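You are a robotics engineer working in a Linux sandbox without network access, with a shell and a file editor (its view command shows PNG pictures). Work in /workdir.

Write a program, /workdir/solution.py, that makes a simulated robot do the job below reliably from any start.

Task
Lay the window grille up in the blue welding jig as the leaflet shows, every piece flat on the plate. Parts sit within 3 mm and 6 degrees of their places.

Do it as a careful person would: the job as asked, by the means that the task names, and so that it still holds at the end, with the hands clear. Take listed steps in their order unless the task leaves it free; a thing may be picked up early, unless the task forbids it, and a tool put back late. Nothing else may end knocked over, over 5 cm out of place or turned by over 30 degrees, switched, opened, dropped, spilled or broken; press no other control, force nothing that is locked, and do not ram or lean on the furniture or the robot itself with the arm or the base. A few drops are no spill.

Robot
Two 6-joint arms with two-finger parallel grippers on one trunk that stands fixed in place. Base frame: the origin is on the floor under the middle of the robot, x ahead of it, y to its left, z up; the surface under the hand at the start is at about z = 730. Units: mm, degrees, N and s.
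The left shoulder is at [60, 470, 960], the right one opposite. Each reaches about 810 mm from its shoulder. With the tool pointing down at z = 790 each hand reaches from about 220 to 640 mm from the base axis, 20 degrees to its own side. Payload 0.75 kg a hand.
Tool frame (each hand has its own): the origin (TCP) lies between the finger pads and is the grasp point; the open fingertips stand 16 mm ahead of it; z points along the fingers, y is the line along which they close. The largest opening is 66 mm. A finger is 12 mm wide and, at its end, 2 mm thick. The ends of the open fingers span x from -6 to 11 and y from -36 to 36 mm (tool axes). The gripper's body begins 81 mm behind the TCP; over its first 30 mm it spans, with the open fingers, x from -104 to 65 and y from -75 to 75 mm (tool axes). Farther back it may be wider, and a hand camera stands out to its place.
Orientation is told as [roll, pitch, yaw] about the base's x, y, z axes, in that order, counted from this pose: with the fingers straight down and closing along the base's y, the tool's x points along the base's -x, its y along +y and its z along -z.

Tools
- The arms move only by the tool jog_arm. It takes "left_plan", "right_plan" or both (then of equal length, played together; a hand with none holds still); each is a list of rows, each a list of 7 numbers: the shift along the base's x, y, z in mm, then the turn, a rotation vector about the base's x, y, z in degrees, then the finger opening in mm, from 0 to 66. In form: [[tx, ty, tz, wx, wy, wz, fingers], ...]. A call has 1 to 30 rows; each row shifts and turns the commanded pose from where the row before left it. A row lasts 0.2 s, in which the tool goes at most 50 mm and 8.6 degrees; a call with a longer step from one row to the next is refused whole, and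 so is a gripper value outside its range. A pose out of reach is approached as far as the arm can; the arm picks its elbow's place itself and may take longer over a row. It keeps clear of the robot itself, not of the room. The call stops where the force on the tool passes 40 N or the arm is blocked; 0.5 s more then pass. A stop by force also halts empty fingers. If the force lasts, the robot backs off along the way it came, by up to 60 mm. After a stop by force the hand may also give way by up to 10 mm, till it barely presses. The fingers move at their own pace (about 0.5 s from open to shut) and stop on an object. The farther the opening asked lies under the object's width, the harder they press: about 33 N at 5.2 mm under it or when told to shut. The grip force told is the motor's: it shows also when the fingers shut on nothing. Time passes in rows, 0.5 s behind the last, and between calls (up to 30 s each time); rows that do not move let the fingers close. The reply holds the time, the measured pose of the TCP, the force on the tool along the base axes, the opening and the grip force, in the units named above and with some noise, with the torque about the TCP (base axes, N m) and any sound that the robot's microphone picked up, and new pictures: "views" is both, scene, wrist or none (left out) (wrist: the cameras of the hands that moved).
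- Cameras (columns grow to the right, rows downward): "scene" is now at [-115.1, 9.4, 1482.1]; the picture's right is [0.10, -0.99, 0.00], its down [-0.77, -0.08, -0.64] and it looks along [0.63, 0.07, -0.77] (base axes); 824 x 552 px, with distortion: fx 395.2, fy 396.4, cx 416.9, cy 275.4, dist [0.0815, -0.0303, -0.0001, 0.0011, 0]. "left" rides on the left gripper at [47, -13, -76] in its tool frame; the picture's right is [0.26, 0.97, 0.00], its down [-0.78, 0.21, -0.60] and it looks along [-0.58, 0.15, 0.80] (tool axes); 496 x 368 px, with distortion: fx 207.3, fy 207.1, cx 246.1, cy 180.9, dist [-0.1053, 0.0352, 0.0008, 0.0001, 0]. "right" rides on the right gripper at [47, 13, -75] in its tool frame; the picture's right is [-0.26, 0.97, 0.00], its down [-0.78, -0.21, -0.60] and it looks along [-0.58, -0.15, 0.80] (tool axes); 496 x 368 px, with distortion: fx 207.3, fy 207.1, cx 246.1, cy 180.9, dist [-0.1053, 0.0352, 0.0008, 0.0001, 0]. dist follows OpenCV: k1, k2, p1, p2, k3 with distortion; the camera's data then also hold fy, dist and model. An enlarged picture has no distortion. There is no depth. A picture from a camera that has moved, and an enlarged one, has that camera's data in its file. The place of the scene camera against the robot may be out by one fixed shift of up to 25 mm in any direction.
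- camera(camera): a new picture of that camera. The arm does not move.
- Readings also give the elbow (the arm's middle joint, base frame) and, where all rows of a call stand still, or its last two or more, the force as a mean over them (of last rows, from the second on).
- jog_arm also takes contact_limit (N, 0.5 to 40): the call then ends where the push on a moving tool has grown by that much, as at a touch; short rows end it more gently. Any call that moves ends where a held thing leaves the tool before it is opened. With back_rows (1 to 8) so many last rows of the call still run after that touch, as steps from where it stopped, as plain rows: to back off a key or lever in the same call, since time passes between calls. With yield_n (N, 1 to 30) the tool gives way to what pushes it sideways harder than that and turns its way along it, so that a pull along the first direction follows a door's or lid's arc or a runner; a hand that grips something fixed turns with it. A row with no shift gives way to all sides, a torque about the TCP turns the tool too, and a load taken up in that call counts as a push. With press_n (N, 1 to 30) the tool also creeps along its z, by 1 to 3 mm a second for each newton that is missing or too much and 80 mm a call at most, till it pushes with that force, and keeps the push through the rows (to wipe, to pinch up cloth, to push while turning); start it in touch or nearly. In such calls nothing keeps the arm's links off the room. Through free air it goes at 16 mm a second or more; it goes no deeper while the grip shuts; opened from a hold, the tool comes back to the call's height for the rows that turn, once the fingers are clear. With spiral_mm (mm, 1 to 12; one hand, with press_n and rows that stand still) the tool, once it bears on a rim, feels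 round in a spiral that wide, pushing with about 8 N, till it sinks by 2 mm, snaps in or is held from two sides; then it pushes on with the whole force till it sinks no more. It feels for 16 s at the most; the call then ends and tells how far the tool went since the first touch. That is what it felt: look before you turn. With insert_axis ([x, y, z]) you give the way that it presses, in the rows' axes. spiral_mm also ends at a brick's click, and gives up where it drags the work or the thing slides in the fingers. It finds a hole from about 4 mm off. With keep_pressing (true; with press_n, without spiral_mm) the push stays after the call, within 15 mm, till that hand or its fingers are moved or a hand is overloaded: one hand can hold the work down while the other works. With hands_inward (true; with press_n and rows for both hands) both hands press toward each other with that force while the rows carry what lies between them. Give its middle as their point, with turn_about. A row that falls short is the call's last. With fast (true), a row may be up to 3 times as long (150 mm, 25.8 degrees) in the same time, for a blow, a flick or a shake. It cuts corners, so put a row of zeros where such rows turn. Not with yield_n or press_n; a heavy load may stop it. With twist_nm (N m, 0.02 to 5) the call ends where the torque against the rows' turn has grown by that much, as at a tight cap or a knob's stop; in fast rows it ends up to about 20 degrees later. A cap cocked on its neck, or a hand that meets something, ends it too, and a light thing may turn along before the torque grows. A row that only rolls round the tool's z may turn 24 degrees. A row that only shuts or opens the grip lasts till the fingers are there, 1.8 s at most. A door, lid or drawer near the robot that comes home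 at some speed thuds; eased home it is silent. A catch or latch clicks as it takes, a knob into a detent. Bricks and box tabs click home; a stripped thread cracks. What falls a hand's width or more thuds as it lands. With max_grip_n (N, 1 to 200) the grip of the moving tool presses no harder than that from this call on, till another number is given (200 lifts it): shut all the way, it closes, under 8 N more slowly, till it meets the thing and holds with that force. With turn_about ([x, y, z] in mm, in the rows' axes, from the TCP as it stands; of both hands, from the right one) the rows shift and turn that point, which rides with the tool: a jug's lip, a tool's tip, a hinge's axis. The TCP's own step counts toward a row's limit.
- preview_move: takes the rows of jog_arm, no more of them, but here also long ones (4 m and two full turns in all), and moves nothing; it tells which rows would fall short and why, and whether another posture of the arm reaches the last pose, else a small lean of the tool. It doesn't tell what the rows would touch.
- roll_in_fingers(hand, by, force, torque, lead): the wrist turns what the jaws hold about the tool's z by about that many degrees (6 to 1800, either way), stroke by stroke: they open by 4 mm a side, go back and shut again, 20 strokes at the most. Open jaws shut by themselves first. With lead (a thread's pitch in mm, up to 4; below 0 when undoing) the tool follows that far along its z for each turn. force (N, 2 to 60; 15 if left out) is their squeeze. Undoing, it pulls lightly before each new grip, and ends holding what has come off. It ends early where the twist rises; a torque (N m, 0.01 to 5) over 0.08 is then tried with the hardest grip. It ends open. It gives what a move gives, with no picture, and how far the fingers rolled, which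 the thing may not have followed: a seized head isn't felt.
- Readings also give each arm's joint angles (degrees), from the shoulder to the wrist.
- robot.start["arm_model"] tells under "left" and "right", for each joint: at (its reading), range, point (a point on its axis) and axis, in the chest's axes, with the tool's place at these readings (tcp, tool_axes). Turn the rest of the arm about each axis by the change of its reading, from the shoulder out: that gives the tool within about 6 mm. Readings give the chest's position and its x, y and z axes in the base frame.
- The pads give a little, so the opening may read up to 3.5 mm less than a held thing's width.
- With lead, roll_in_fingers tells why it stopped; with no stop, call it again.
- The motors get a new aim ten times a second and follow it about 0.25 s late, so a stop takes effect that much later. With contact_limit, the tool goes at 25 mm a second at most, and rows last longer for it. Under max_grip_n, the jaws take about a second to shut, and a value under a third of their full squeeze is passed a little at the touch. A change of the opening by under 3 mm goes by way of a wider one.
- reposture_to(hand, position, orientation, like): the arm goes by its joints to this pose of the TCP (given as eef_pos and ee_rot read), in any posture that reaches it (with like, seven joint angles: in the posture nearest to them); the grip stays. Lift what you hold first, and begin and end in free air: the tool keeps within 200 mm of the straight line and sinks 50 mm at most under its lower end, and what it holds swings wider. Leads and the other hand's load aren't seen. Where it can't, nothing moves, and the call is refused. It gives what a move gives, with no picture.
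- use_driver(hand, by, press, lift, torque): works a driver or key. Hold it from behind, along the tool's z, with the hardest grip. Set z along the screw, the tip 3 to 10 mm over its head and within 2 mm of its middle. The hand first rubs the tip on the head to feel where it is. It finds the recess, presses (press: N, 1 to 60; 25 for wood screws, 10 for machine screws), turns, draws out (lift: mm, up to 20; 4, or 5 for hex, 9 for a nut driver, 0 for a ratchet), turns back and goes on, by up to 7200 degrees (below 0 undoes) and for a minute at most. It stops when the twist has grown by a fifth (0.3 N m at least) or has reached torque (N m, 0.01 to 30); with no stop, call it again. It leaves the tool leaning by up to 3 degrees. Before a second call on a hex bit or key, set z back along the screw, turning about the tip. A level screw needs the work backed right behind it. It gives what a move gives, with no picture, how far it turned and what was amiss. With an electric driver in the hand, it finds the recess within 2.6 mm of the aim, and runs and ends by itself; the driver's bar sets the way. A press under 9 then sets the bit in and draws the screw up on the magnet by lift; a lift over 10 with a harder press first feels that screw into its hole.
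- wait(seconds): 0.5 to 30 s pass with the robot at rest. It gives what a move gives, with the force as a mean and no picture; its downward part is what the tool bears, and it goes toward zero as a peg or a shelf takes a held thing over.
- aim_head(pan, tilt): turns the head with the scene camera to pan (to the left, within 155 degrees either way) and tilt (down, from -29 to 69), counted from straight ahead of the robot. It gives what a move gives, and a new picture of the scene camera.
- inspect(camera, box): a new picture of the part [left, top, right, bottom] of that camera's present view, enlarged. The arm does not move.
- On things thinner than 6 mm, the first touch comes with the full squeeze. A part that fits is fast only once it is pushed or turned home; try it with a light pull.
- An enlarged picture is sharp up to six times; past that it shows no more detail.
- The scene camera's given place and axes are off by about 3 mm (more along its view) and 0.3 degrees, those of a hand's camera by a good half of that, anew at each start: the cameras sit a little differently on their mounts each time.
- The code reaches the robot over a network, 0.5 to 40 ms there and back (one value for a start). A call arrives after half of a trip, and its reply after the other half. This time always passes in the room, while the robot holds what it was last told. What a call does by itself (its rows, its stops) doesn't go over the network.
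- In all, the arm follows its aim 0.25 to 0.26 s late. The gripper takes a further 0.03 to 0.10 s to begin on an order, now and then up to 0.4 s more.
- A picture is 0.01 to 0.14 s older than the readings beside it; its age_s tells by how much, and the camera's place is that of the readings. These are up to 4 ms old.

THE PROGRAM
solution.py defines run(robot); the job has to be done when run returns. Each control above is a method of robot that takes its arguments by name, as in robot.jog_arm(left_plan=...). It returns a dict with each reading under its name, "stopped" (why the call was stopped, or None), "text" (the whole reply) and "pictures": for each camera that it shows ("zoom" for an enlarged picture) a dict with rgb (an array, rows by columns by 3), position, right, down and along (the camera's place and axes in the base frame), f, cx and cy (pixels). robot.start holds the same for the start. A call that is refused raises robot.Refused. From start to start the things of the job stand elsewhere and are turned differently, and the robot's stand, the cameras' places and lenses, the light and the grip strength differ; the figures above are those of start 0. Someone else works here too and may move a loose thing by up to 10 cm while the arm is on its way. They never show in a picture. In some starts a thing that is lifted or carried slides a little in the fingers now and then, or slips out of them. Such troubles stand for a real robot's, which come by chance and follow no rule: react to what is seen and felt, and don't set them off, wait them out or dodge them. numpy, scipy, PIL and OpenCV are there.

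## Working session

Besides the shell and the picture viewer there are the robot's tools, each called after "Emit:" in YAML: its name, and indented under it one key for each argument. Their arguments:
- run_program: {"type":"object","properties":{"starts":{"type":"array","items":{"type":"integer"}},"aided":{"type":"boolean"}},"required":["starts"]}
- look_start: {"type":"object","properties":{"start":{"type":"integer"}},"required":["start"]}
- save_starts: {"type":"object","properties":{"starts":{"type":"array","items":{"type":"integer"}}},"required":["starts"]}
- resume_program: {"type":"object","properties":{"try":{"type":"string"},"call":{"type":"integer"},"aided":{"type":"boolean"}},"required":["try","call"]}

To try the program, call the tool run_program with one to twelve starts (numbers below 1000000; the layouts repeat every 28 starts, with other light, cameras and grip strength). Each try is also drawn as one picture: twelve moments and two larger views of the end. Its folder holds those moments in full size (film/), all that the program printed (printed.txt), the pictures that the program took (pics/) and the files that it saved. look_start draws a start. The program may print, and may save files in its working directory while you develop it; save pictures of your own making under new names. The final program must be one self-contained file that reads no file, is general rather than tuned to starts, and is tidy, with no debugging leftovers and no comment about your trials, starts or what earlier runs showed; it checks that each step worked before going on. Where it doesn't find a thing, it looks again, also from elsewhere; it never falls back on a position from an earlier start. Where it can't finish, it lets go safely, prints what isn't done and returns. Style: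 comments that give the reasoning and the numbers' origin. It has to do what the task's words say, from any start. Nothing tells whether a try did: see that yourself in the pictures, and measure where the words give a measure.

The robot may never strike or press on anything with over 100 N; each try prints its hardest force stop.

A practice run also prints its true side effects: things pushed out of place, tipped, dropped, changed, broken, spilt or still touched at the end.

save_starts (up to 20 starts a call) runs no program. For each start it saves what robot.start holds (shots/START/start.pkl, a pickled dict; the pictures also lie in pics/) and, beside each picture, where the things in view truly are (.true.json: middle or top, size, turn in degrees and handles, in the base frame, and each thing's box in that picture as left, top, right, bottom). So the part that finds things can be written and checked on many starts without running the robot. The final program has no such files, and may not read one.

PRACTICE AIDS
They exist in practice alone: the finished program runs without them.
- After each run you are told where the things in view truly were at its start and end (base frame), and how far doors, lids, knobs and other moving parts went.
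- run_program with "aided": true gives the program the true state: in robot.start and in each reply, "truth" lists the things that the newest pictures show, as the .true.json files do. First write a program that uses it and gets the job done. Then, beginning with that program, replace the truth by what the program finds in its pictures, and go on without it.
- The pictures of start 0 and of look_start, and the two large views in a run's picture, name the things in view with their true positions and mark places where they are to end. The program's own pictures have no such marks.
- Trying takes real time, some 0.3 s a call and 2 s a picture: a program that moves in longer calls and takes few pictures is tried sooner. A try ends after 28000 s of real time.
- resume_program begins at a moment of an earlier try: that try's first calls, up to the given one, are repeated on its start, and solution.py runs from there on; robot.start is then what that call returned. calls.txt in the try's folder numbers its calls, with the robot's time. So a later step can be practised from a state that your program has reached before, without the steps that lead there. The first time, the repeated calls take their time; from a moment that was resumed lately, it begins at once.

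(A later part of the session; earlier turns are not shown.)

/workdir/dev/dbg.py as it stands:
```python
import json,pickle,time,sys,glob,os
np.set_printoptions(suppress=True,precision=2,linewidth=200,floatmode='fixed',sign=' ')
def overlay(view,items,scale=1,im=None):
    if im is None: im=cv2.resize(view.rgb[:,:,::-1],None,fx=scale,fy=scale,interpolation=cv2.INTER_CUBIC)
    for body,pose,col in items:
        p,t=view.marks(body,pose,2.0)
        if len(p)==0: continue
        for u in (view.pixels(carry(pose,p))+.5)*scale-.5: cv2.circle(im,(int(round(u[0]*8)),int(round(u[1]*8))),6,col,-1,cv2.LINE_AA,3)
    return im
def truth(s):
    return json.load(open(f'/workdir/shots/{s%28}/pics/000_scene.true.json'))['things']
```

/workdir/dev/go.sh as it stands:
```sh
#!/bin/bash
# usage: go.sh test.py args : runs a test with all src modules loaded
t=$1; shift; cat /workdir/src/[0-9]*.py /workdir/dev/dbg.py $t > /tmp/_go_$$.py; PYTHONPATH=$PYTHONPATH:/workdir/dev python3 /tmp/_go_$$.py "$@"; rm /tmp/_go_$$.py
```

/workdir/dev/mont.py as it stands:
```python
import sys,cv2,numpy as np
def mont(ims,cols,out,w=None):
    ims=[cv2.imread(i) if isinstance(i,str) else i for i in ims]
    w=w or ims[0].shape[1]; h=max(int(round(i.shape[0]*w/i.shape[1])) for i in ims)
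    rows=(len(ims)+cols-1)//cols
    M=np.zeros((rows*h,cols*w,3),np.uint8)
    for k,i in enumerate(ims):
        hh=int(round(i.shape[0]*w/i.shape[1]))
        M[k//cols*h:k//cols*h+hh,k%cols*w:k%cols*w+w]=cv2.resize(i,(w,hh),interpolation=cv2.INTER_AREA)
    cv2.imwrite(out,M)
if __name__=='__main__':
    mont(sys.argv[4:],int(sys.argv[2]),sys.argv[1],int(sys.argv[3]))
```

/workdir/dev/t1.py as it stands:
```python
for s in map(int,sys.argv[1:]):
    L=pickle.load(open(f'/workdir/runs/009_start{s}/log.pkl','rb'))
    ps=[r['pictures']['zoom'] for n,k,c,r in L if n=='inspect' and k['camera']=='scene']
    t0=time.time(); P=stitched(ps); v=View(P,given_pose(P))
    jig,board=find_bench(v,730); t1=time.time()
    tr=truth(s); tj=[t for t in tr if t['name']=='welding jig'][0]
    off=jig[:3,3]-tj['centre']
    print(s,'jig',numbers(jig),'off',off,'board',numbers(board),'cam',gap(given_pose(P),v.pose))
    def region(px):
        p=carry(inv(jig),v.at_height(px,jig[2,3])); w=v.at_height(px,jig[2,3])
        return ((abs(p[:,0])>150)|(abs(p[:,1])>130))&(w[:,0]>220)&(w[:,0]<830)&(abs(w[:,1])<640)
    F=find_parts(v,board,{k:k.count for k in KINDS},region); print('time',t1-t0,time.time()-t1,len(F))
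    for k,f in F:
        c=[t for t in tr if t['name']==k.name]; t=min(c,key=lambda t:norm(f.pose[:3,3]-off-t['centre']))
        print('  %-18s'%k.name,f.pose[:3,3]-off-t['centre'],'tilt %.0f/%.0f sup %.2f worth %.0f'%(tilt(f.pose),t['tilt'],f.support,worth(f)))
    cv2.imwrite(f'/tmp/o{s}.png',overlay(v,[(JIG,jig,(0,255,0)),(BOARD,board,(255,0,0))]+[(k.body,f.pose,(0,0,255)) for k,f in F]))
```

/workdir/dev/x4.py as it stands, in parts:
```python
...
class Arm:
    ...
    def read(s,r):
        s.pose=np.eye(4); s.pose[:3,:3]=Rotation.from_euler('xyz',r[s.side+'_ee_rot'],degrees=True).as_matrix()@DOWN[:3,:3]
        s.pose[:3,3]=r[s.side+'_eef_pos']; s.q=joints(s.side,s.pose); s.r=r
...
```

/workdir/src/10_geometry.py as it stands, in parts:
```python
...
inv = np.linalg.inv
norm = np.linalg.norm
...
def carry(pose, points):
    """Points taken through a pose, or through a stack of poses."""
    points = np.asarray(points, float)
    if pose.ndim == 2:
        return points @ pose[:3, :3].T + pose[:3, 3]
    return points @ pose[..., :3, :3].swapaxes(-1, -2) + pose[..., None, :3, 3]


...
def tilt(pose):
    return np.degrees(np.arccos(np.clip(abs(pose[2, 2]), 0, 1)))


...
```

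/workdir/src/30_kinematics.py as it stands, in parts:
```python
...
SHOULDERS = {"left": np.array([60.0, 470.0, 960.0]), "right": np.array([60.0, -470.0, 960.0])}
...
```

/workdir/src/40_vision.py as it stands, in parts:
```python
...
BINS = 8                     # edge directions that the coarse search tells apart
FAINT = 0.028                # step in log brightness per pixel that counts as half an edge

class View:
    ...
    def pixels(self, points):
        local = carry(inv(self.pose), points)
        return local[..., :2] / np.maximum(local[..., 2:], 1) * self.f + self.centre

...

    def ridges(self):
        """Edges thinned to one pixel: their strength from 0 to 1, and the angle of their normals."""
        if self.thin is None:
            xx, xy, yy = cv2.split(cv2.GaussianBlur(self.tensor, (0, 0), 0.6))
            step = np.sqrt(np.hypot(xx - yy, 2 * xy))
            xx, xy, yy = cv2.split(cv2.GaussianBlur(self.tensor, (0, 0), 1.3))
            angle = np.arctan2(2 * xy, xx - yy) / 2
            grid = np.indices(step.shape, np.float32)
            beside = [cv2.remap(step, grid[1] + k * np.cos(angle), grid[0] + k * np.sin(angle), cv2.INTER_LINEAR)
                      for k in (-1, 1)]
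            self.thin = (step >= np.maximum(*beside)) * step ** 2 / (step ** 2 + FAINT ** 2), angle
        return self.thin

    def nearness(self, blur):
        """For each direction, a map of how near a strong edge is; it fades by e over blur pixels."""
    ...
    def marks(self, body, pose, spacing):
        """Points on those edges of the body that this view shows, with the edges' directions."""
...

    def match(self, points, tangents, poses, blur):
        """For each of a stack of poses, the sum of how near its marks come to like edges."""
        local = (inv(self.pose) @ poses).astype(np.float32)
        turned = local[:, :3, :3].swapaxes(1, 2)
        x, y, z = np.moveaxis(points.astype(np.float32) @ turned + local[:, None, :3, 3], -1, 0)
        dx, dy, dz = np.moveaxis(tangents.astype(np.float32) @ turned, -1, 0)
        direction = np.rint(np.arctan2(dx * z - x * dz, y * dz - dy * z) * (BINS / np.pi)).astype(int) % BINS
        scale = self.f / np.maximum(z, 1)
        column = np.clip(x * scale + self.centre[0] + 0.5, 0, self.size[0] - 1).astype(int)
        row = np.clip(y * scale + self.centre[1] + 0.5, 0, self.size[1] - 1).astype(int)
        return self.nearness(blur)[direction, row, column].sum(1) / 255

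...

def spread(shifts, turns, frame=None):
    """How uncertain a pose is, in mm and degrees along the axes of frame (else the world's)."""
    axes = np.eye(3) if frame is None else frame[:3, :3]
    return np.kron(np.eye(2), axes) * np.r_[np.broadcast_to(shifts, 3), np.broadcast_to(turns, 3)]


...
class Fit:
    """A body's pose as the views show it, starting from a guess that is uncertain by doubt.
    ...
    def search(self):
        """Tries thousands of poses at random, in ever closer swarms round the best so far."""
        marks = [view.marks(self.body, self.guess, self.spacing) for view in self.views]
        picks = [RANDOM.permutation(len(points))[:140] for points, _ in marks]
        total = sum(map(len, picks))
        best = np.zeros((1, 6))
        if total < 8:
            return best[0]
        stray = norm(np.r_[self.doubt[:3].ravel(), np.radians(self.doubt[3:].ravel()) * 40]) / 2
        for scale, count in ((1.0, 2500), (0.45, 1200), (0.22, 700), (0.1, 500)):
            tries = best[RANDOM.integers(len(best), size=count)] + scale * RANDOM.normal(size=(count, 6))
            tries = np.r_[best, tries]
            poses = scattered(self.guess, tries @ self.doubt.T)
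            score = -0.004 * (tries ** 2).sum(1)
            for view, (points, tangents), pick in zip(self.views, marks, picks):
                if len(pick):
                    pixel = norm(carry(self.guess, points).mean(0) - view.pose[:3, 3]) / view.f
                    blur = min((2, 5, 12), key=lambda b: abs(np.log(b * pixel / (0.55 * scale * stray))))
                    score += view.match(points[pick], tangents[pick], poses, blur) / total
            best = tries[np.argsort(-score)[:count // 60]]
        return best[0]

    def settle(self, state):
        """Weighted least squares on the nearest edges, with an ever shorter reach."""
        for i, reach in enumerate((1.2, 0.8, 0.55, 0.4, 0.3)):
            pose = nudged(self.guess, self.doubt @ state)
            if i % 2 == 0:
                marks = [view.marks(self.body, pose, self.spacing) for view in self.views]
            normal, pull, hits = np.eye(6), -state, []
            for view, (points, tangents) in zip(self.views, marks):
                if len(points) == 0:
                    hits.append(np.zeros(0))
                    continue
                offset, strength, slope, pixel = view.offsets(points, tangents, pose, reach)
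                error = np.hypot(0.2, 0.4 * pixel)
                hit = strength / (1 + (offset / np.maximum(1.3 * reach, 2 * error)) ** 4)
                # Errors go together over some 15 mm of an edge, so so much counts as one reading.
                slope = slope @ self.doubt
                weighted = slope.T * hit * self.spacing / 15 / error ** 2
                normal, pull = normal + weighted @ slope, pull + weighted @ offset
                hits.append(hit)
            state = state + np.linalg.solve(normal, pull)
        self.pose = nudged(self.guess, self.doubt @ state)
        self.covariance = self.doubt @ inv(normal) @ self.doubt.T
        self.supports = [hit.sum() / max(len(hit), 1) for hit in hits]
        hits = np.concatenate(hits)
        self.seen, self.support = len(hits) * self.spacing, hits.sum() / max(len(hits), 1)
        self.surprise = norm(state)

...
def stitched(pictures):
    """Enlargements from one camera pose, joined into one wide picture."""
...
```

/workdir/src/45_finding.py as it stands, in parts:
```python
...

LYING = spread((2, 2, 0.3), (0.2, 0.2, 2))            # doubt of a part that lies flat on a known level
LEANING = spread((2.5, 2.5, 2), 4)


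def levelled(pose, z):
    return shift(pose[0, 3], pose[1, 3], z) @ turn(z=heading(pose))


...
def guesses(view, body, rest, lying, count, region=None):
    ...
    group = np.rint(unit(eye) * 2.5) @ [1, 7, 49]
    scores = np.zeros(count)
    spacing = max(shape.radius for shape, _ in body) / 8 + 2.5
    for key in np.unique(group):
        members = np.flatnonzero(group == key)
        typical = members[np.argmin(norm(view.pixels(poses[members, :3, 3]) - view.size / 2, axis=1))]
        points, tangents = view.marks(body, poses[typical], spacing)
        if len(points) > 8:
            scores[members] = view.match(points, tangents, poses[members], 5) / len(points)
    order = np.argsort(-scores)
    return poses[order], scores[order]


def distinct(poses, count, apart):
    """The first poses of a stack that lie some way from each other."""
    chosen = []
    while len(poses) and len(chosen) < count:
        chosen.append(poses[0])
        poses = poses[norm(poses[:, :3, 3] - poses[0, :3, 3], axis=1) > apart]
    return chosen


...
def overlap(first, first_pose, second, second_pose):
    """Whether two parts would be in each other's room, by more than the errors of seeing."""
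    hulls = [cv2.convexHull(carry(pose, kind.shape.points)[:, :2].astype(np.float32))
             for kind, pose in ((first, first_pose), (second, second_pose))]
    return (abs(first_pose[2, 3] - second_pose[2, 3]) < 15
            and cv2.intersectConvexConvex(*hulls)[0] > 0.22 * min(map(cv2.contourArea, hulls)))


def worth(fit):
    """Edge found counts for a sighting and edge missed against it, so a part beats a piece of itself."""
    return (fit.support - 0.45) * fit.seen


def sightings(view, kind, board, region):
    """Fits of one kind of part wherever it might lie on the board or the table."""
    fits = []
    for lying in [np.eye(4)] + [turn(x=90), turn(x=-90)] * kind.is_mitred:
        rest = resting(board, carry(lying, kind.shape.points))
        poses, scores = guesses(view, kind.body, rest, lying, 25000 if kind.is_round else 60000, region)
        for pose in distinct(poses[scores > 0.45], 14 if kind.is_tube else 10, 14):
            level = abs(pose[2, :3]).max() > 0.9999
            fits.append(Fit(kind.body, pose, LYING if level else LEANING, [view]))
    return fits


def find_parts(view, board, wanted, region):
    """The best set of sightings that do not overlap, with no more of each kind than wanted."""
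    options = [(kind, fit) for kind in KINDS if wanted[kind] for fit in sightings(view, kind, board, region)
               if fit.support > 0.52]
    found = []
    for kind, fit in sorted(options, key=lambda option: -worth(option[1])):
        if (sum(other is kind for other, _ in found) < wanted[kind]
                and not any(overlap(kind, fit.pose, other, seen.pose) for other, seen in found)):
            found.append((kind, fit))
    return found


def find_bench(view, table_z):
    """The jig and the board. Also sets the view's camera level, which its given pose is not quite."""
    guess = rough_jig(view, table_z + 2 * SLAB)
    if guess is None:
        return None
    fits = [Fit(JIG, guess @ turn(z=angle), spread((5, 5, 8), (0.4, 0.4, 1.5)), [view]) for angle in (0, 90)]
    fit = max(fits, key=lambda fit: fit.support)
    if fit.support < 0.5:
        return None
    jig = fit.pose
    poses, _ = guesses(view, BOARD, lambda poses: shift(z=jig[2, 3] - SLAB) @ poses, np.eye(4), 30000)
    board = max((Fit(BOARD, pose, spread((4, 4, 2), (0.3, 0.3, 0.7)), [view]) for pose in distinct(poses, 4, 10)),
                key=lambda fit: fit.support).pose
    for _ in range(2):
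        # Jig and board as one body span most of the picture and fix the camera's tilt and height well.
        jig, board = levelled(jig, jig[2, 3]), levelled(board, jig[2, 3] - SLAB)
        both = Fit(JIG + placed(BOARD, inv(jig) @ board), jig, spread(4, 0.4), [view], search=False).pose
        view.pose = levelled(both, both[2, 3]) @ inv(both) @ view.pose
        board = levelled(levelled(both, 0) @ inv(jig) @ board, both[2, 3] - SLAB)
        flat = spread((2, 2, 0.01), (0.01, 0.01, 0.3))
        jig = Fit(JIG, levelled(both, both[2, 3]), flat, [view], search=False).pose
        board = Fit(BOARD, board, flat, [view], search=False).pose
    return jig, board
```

View /tmp/m.png

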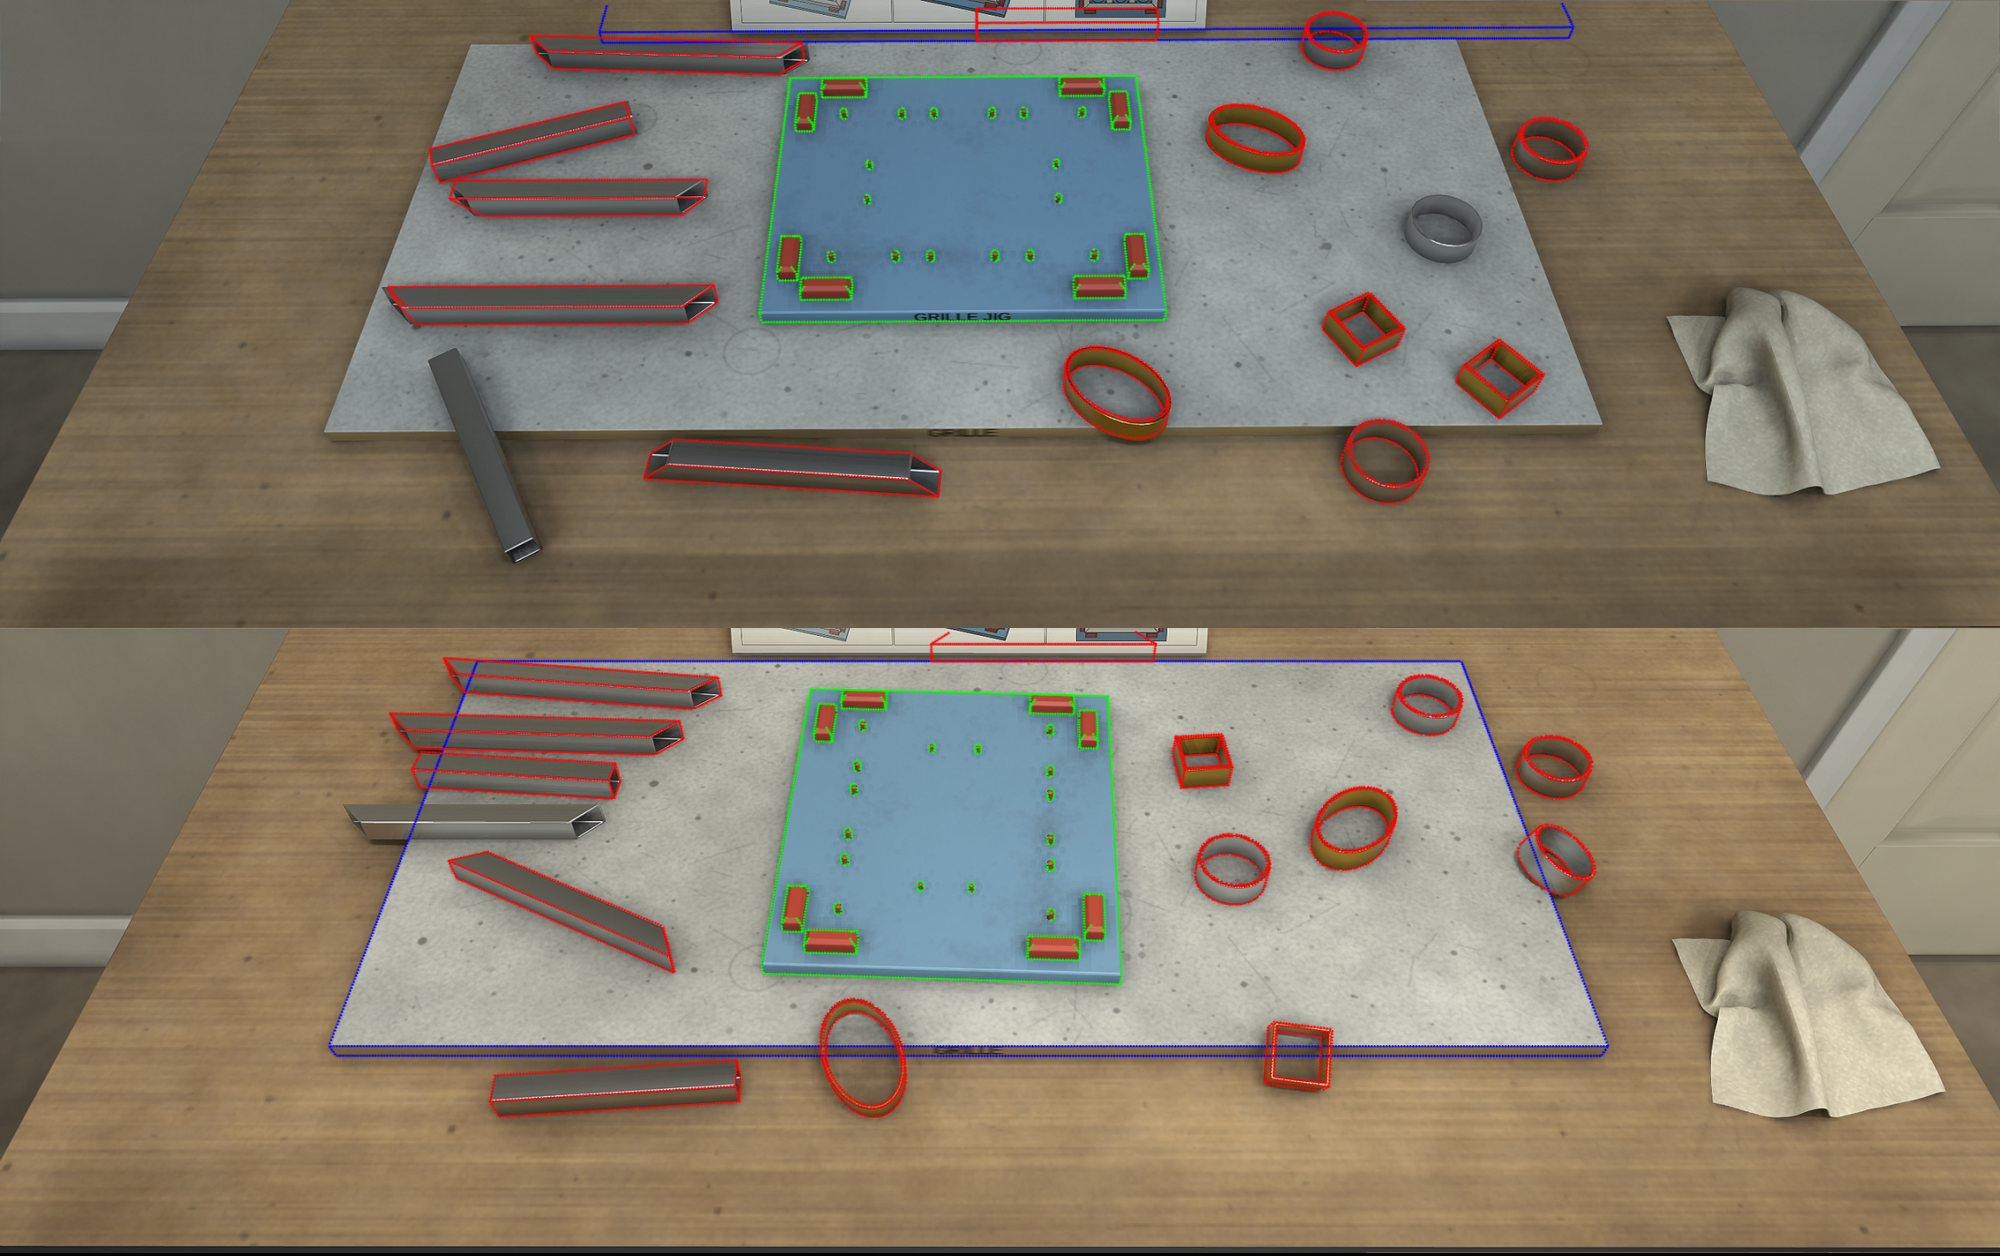

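```bash
cd /workdir; python3 - <<'E'
p='src/40_vision.py'; s=open(p).read()
s=s.replace("FAINT = 0.028 ","FAINT = 0.020 ")
s=s.replace('''    def ridges(self):''','''    def mute(self, body, pose):
        """Weakens the edges of a known thing till they speak neither for nor against another."""
        mask = np.zeros(self.tensor.shape[:2], np.uint8)
        for pixel in self.pixels(carry(pose, self.marks(body, pose, 1.0)[0])):
            cv2.circle(mask, tuple(np.rint(pixel).astype(int)), 4, 1, -1)
        excess = (self.tensor[..., 0] + self.tensor[..., 2]) / (0.9 * FAINT) ** 2
        self.tensor /= np.maximum(excess * mask, 1)[..., None]
        self.thin, self.maps = None, {}

    def ridges(self):''')
s=s.replace('''    def match(self, points, tangents, poses, blur):
        """For each of a stack of poses, the sum of how near its marks come to like edges."""''','''    def match(self, points, tangents, poses, blur):
        """For each of a stack of poses, how near its marks come to like edges, from 0 to 1."""''')
s=s.replace("return self.nearness(blur)[direction, row, column].sum(1) / 255","return self.nearness(blur)[direction, row, column] @ (shares(tangents) / 255)")
s=s.replace("view.match(points[pick], tangents[pick], poses, blur) / total","view.match(points[pick], tangents[pick], poses, blur) * len(pick) / total")
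s=s.replace('''def spread(''','''def shares(tangents):
    """Weights that give rare directions more say: a tube's short ends tell it from a mere line."""
    weights = ((tangents @ tangents.T) ** 16).sum(1) ** -0.5
    return weights / weights.sum()


def spread(''')
s=s.replace('''                    hits.append(np.zeros(0))
''','''                    hits.append(np.zeros(0))
''')
s=s.replace('''        self.supports = [hit.sum() / max(len(hit), 1) for hit in hits]
        hits = np.concatenate(hits)
        self.seen, self.support = len(hits) * self.spacing, hits.sum() / max(len(hits), 1)
''','''        self.supports = [hit @ shares(tangents) if len(hit) else 0 for hit, (_, tangents) in zip(hits, marks)]
        counts = np.array([len(hit) for hit in hits])
        self.seen, self.support = counts.sum() * self.spacing, counts @ self.supports / max(counts.sum(), 1)
''')
open(p,'w').write(s)
p='src/45_finding.py'; s=open(p).read()
s=s.replace("poses[members], 5) / len(points)","poses[members], 5)")
s=s.replace('''    """The first poses of a stack that lie some way from each other."""''','''    """The first poses of a stack that lie apart by so much along and across themselves."""''')
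s=s.replace("poses = poses[norm(poses[:, :3, 3] - poses[0, :3, 3], axis=1) > apart]","""offset = poses[:, :3, 3] - poses[0, :3, 3]
        along = offset @ poses[0, :3, 0]
        poses = poses[(abs(along) > apart[0]) | (norm(offset, axis=1) ** 2 - along ** 2 > apart[1] ** 2)]""")
s=s.replace("""        for pose in distinct(poses[scores > 0.45], 14 if kind.is_tube else 10, 14):
            level = abs(pose[2, :3]).max() > 0.9999
            fits.append(Fit(kind.body, pose, LYING if level else LEANING, [view]))""","""        poses = poses[(scores > 0.42) & within_reach(poses[:, :3, 3])]
        level = abs(poses[:, 2, :3]).max(1) > 0.9999
        # Near the board's edge a level and a leaning guess can look alike, so both get their chance.
        for some, count, doubt in ((poses[level], 10, LYING), (poses[~level], 5, LEANING)):
            for pose in distinct(some, count, (max(kind.shape.radius * 0.7, 14), 14)):
                fits.append(Fit(kind.body, pose, doubt * [2 if kind.is_tube else 1, 1, 1, 1, 1, 1], [view]))""")
s=s.replace("doubt * [2 if kind.is_tube else 1, 1, 1, 1, 1, 1]","doubt")
s=s.replace('''def levelled(''','''def within_reach(points):
    """The arms reach 810 mm; what lies beyond, like the leaflet's drawings, is no part of the job."""
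    return np.min([norm(points[:, :2] - shoulder[:2], axis=1) for shoulder in SHOULDERS.values()], 0) < 810


def levelled(''')
s=s.replace("LYING = spread((2, 2, 0.3), (0.2, 0.2, 2))","LYING = spread((3, 3, 0.3), (0.2, 0.2, 2))").replace("LEANING = spread((2.5, 2.5, 2), 4)","LEANING = spread((3, 3, 2), 3)")
s=s.replace("""    board = max((Fit(BOARD, pose, spread((4, 4, 2), (0.3, 0.3, 0.7)), [view]) for pose in distinct(poses, 4, 10)),
                key=lambda fit: fit.support).pose""","""    poses = poses[(abs(carry(inv(poses), jig[None, :3, 3])[:, 0, :2]) < BOARD_HALF).all(1)]
    fits = [Fit(BOARD, pose, spread((4, 4, 2), (0.3, 0.3, 0.7)), [view]) for pose in distinct(poses, 5, (12, 8))]
    if not fits or max(map(worth, fits)) < 100:
        return None
    board = max(fits, key=worth).pose""")
s=s.replace('''    found = []
    for kind, fit in sorted(options''','''    found = []
    global OPTIONS; OPTIONS = options
    for kind, fit in sorted(options''')
open(p,'w').write(s)
p='dev/t1.py'; s=open(p).read()
s=s.replace("    F=find_parts","    v.mute(BOARD,board); v.mute(JIG,jig)\n    F=find_parts")
s=s.replace("""        print('  %-18s'%k.name,f.pose[:3,3]-off-t['centre'],'tilt %.0f/%.0f sup %.2f worth %.0f'%(tilt(f.pose),t['tilt'],f.support,worth(f)))""","""        riv=max([worth(g) for k2,g in OPTIONS if overlap(k,f.pose,k2,g.pose) and (k2 is not k or norm(g.pose[:3,3]-f.pose[:3,3])>5 or abs(tilt(g.pose)-tilt(f.pose))>20 or (k.is_mitred and g.pose[:3,1]@f.pose[:3,1]<.5))]+[0])
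        print('  %-10s'%k.name[:10],(f.pose[:3,3]-off-t['centre']).round(0).astype(int),'t%.0f/%.0f s%.2f w%.0f r%.0f'%(tilt(f.pose),t['tilt'],f.support,worth(f),riv),end='\\n' if F.index((k,f))%2 else '   ')
    print('  free rivals',[(k.name[:8],round(g.support,2),int(worth(g))) for k,g in sorted(OPTIONS,key=lambda o:-worth(o[1])) if not any(overlap(k,g.pose,k2,f.pose) for k2,f in F)][:4])""")
open(p,'w').write(s)
E
dev/go.sh dev/t1.py 0 2 5 8 | sed 's/np.float64//g'
```

```text
0 jig [ 576.14    0.01  769.96    0.02    0.02   90.16] off [-1.86 -9.99 15.96] board [560.16  -0.09 757.97  -0.01  -0.01  90.15] cam [-0.50 -1.47 -0.49  0.12 -0.04  0.00]
time 1.8404078483581543 8.30580759048462 12
  long mitre [-2  0  0] t0/0 s0.83 w265 r139     long mitre [-1  0  0] t0/0 s0.74 w207 r83
  short mitr [-1  0  0] t0/0 s0.78 w195 r92     square-cut [-1  1  0] t0/0 s0.75 w160 r0
  short mitr [-2  0  0] t0/0 s0.69 w145 r72     brass oval [-1 -1  0] t0/0 s0.70 w144 r0
  square-cut [-2  1  0] t0/0 s0.67 w118 r0     brass oval [ 0  0  0] t0/0 s0.64 w97 r0
  round hoop [ 0 -1  0] t0/0 s0.66 w89 r0     round hoop [ 1  0  0] t0/0 s0.66 w88 r0
  round hoop [ 1 -1  0] t0/0 s0.62 w71 r44     round hoop [ 1 -1  0] t24/24 s0.63 w67 r0
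  free rivals [('long mit', (0.58), 92), ('brass ov', (0.65), 81), ('short mi', (0.57), 72), ('square-c', (0.55), 54)]
2 jig [ 570.09    7.88  770.33    0.02    0.02   89.94] off [-7.91 -2.12 16.33] board [553.87   7.84 758.34   0.01  -0.01 -90.06] cam [ 1.70 -2.09  1.60  0.17  0.14 -0.00]
time 1.933786153793335 8.438833236694336 14
  long mitre [-1  0  0] t0/0 s0.73 w207 r104     short mitr [-1  0  0] t0/0 s0.79 w204 r78
  square-cut [-1  1  0] t0/0 s0.81 w189 r0     long mitre [ 0  1 -1] t10/9 s0.71 w179 r54
  short mitr [ 0  1  0] t0/0 s0.74 w177 r105     square-cut [ 0  0  0] t0/0 s0.70 w140 r0
  brass oval [-1  0  0] t0/0 s0.67 w125 r0     round hoop [-1 -1  0] t0/0 s0.70 w103 r0
  round hoop [-1  0  0] t0/0 s0.67 w100 r0     brass oval [-1  0  0] t0/0 s0.62 w87 r0
  round hoop [-1  0  0] t0/0 s0.65 w85 r0     round hoop [ 40 453  -3] t39/0 s0.69 w69 r0
  brass squa [-1 -1  0] t0/0 s0.55 w40 r0     brass squa [178 236  -6] t39/0 s0.54 w24 r84
  free rivals [('short mi', (0.56), 64), ('round ho', (0.61), 63)]
5 jig [ 571.29    6.19  773.89    0.01    0.01   90.20] off [-6.71 -3.81 19.89] board [555.23   6.15 761.90  -0.01  -0.01  90.21] cam [ 1.01 -3.11  0.95  0.25  0.08 -0.00]
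time 1.8363425731658936 8.515525817871094 14
  long mitre [-2  0  0] t0/0 s0.81 w257 r121     long mitre [-1  1  0] t0/0 s0.69 w176 r102
  short mitr [-1  0  0] t90/90 s0.73 w171 r150     square-cut [-2  1  0] t0/0 s0.76 w163 r0
  short mitr [-1  1  0] t0/0 s0.70 w153 r75     square-cut [-1  0  0] t8/7 s0.72 w135 r50
  brass oval [ 1  0  0] t0/0 s0.67 w122 r0     round hoop [ 0 -1  0] t0/0 s0.71 w119 r96
  round hoop [ 1 -1  0] t0/0 s0.71 w109 r0     brass oval [134 375  -1] t39/0 s0.67 w93 r59
  round hoop [ 1 -1  0] t0/0 s0.61 w67 r0     brass squa [ 1 -2  0] t0/0 s0.61 w66 r0
  round hoop [ 1  0  0] t0/0 s0.61 w65 r0     brass squa [ 0 -2  0] t0/0 s0.53 w34 r0
  free rivals [('brass ov', (0.61), 88), ('short mi', (0.58), 80), ('short mi', (0.57), 70), ('round ho', (0.65), 58)]
8 jig [ 562.08   15.28  776.23    0.02    0.00  177.87] off [-0.92 -8.72 22.23] board [561.09   1.37 764.24  -0.01  -0.01  89.95] cam [ 0.88 -0.03  0.84  0.00  0.07 -0.00]
time 1.8001625537872314 9.99881887435913 14
  square-cut [-1  1  0] t0/90 s0.90 w242 r69     short mitr [ 0  1  0] t0/0 s0.84 w221 r124
  long mitre [ 0  1  0] t0/0 s0.76 w218 r123     long mitre [ 0  1  0] t0/0 s0.74 w208 r108
  short mitr [ 0  0  0] t0/0 s0.72 w158 r63     square-cut [ 0  1  0] t0/0 s0.75 w155 r51
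  round hoop [-1  0  0] t0/0 s0.74 w122 r0     brass oval [-1  0  0] t0/0 s0.67 w114 r0
  brass oval [-2  0  1] t17/14 s0.63 w110 r0     round hoop [-1 -1  0] t0/0 s0.70 w103 r0
  round hoop [-1 -1  0] t0/0 s0.69 w96 r0     brass squa [-2  0  1] t24/23 s0.63 w81 r0
  round hoop [253  67  -3] t38/0 s0.67 w66 r96     brass squa [ 0  0  0] t0/0 s0.60 w60 r0
  free rivals [('short mi', (0.58), 76), ('round ho', (0.67), 63), ('round ho', (0.61), 58)]
```

```bash
cd /workdir; cat > dev/t2.py <<'E'
from mont import mont
out=[]
for s in (0,2,5,8):
    L=pickle.load(open(f'/workdir/runs/009_start{s}/log.pkl','rb'))
    ps=[r['pictures']['zoom'] for n,k,c,r in L if n=='inspect' and k['camera']=='scene']
    P=stitched(ps); log=np.log(cv2.medianBlur(P['rgb'],3).astype(np.float32)+14)
    sm=cv2.morphologyEx(cv2.GaussianBlur(log,(0,0),1.5),cv2.MORPH_OPEN,np.ones((5,5)))
    bg=cv2.morphologyEx(sm,cv2.MORPH_CLOSE,np.ones((75,75)))
    d=(bg-log).max(-1)
    out.append(np.dstack([np.clip(d/.4*255,0,255).astype(np.uint8)]*3)[:,250:2100])
mont(out,2,'/tmp/m.png',1000)
E
dev/go.sh dev/t2.py
```

```text
(no output)
```

View /tmp/m.png

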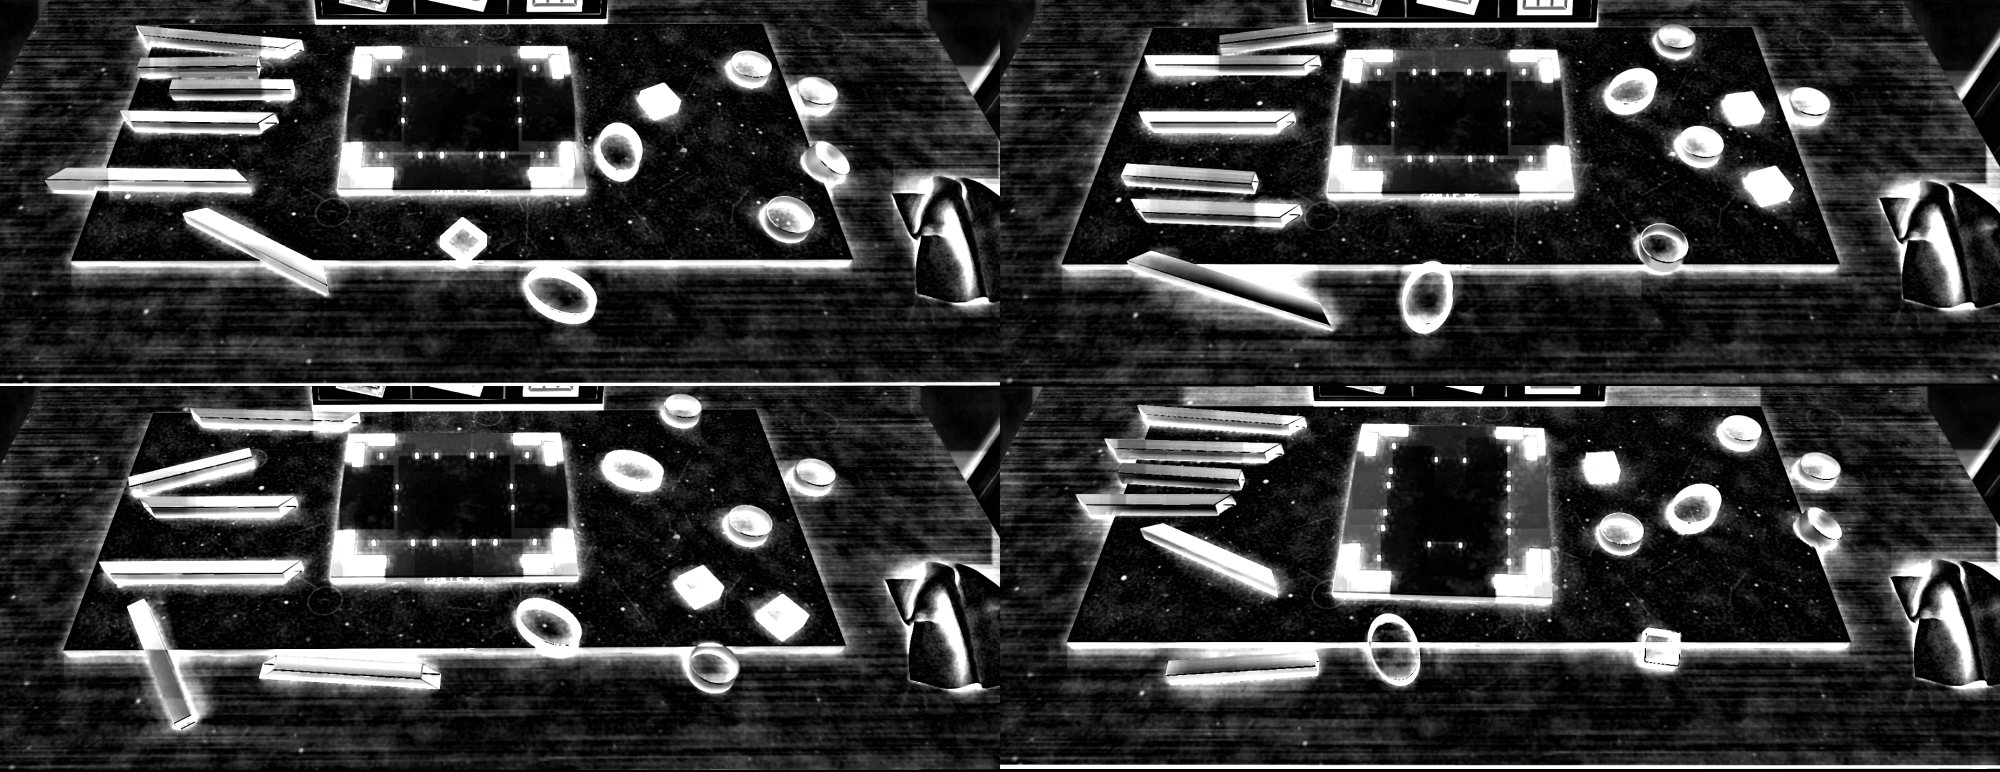

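```bash
cd /workdir; python3 - <<'E'
p='src/40_vision.py'; s=open(p).read()
s=s.replace('''    def ridges(self):''','''    def mute_bare(self):
        """Weakens grain and scratches: from afar, parts and their shadows are darker than the bench."""
        log = np.log(cv2.medianBlur(self.rgb, 3).astype(np.float32) + 14)
        smooth = cv2.morphologyEx(cv2.GaussianBlur(log, (0, 0), 1.5), cv2.MORPH_OPEN, np.ones((5, 5)))
        dark = (cv2.morphologyEx(smooth, cv2.MORPH_CLOSE, np.ones((75, 75))) - log).max(-1)
        dark = cv2.dilate(cv2.erode(dark, np.ones((2, 2))), np.ones((11, 11)))
        self.tensor *= np.clip(dark / 0.14 - 0.8, 0.25, 1)[..., None] ** 2
        self.thin, self.maps = None, {}

    def ridges(self):''')
open(p,'w').write(s)
p='dev/t1.py'; s=open(p).read()
s=s.replace("v.mute(JIG,jig)","v.mute(JIG,jig); v.mute_bare()")
s+='''    if s==5:
        from mont import mont
        O=overlay(v,[(k.body,f.pose,(0,0,255)) for k,f in F],4); R=overlay(v,[],4); out=[]
        for k,f in F:
            if not k.is_tube and len(out)<12 and (k is SQUARE or f.support<.71):
                u=(v.pixels(f.pose[:3,3])*4).astype(int); sl=np.s_[max(u[1]-240,0):u[1]+240,u[0]-260:u[0]+260]; out+=[R[sl],O[sl]]
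        mont(out,4,'/tmp/m.png',480)
'''
open(p,'w').write(s)
E
dev/go.sh dev/t1.py 5 | sed 's/np.float64//g'
```

```text
5 jig [ 571.29    6.19  773.90    0.01    0.01   90.20] off [-6.71 -3.81 19.90] board [555.22   6.15 761.90   0.01  -0.01 -89.79] cam [ 1.02 -3.11  0.95  0.25  0.08 -0.00]
time 1.9542829990386963 7.834043264389038 13
  long mitre [-2  0  0] t0/0 s0.81 w258 r126     short mitr [-1  0  0] t90/90 s0.75 w186 r149
  long mitre [-1  1  0] t0/0 s0.69 w174 r100     square-cut [-2  1  0] t0/0 s0.76 w163 r0
  short mitr [-1  1  0] t0/0 s0.70 w151 r64     round hoop [-2  0  3] t1/0 s0.74 w130 r0
  brass oval [ 1  0  0] t0/0 s0.69 w129 r0     square-cut [-1  0 -1] t8/7 s0.70 w125 r52
  round hoop [ 1 -1  0] t0/0 s0.69 w96 r0     brass oval [ 0 -1  0] t0/0 s0.61 w89 r0
  round hoop [ 1 -1  0] t0/0 s0.61 w68 r0     brass squa [ 1 -2  0] t0/0 s0.61 w66 r0
  round hoop [ 1  0  0] t0/0 s0.60 w63 r0     free rivals [('short mi', (0.6), 94), ('short mi', (0.55), 59)]
```

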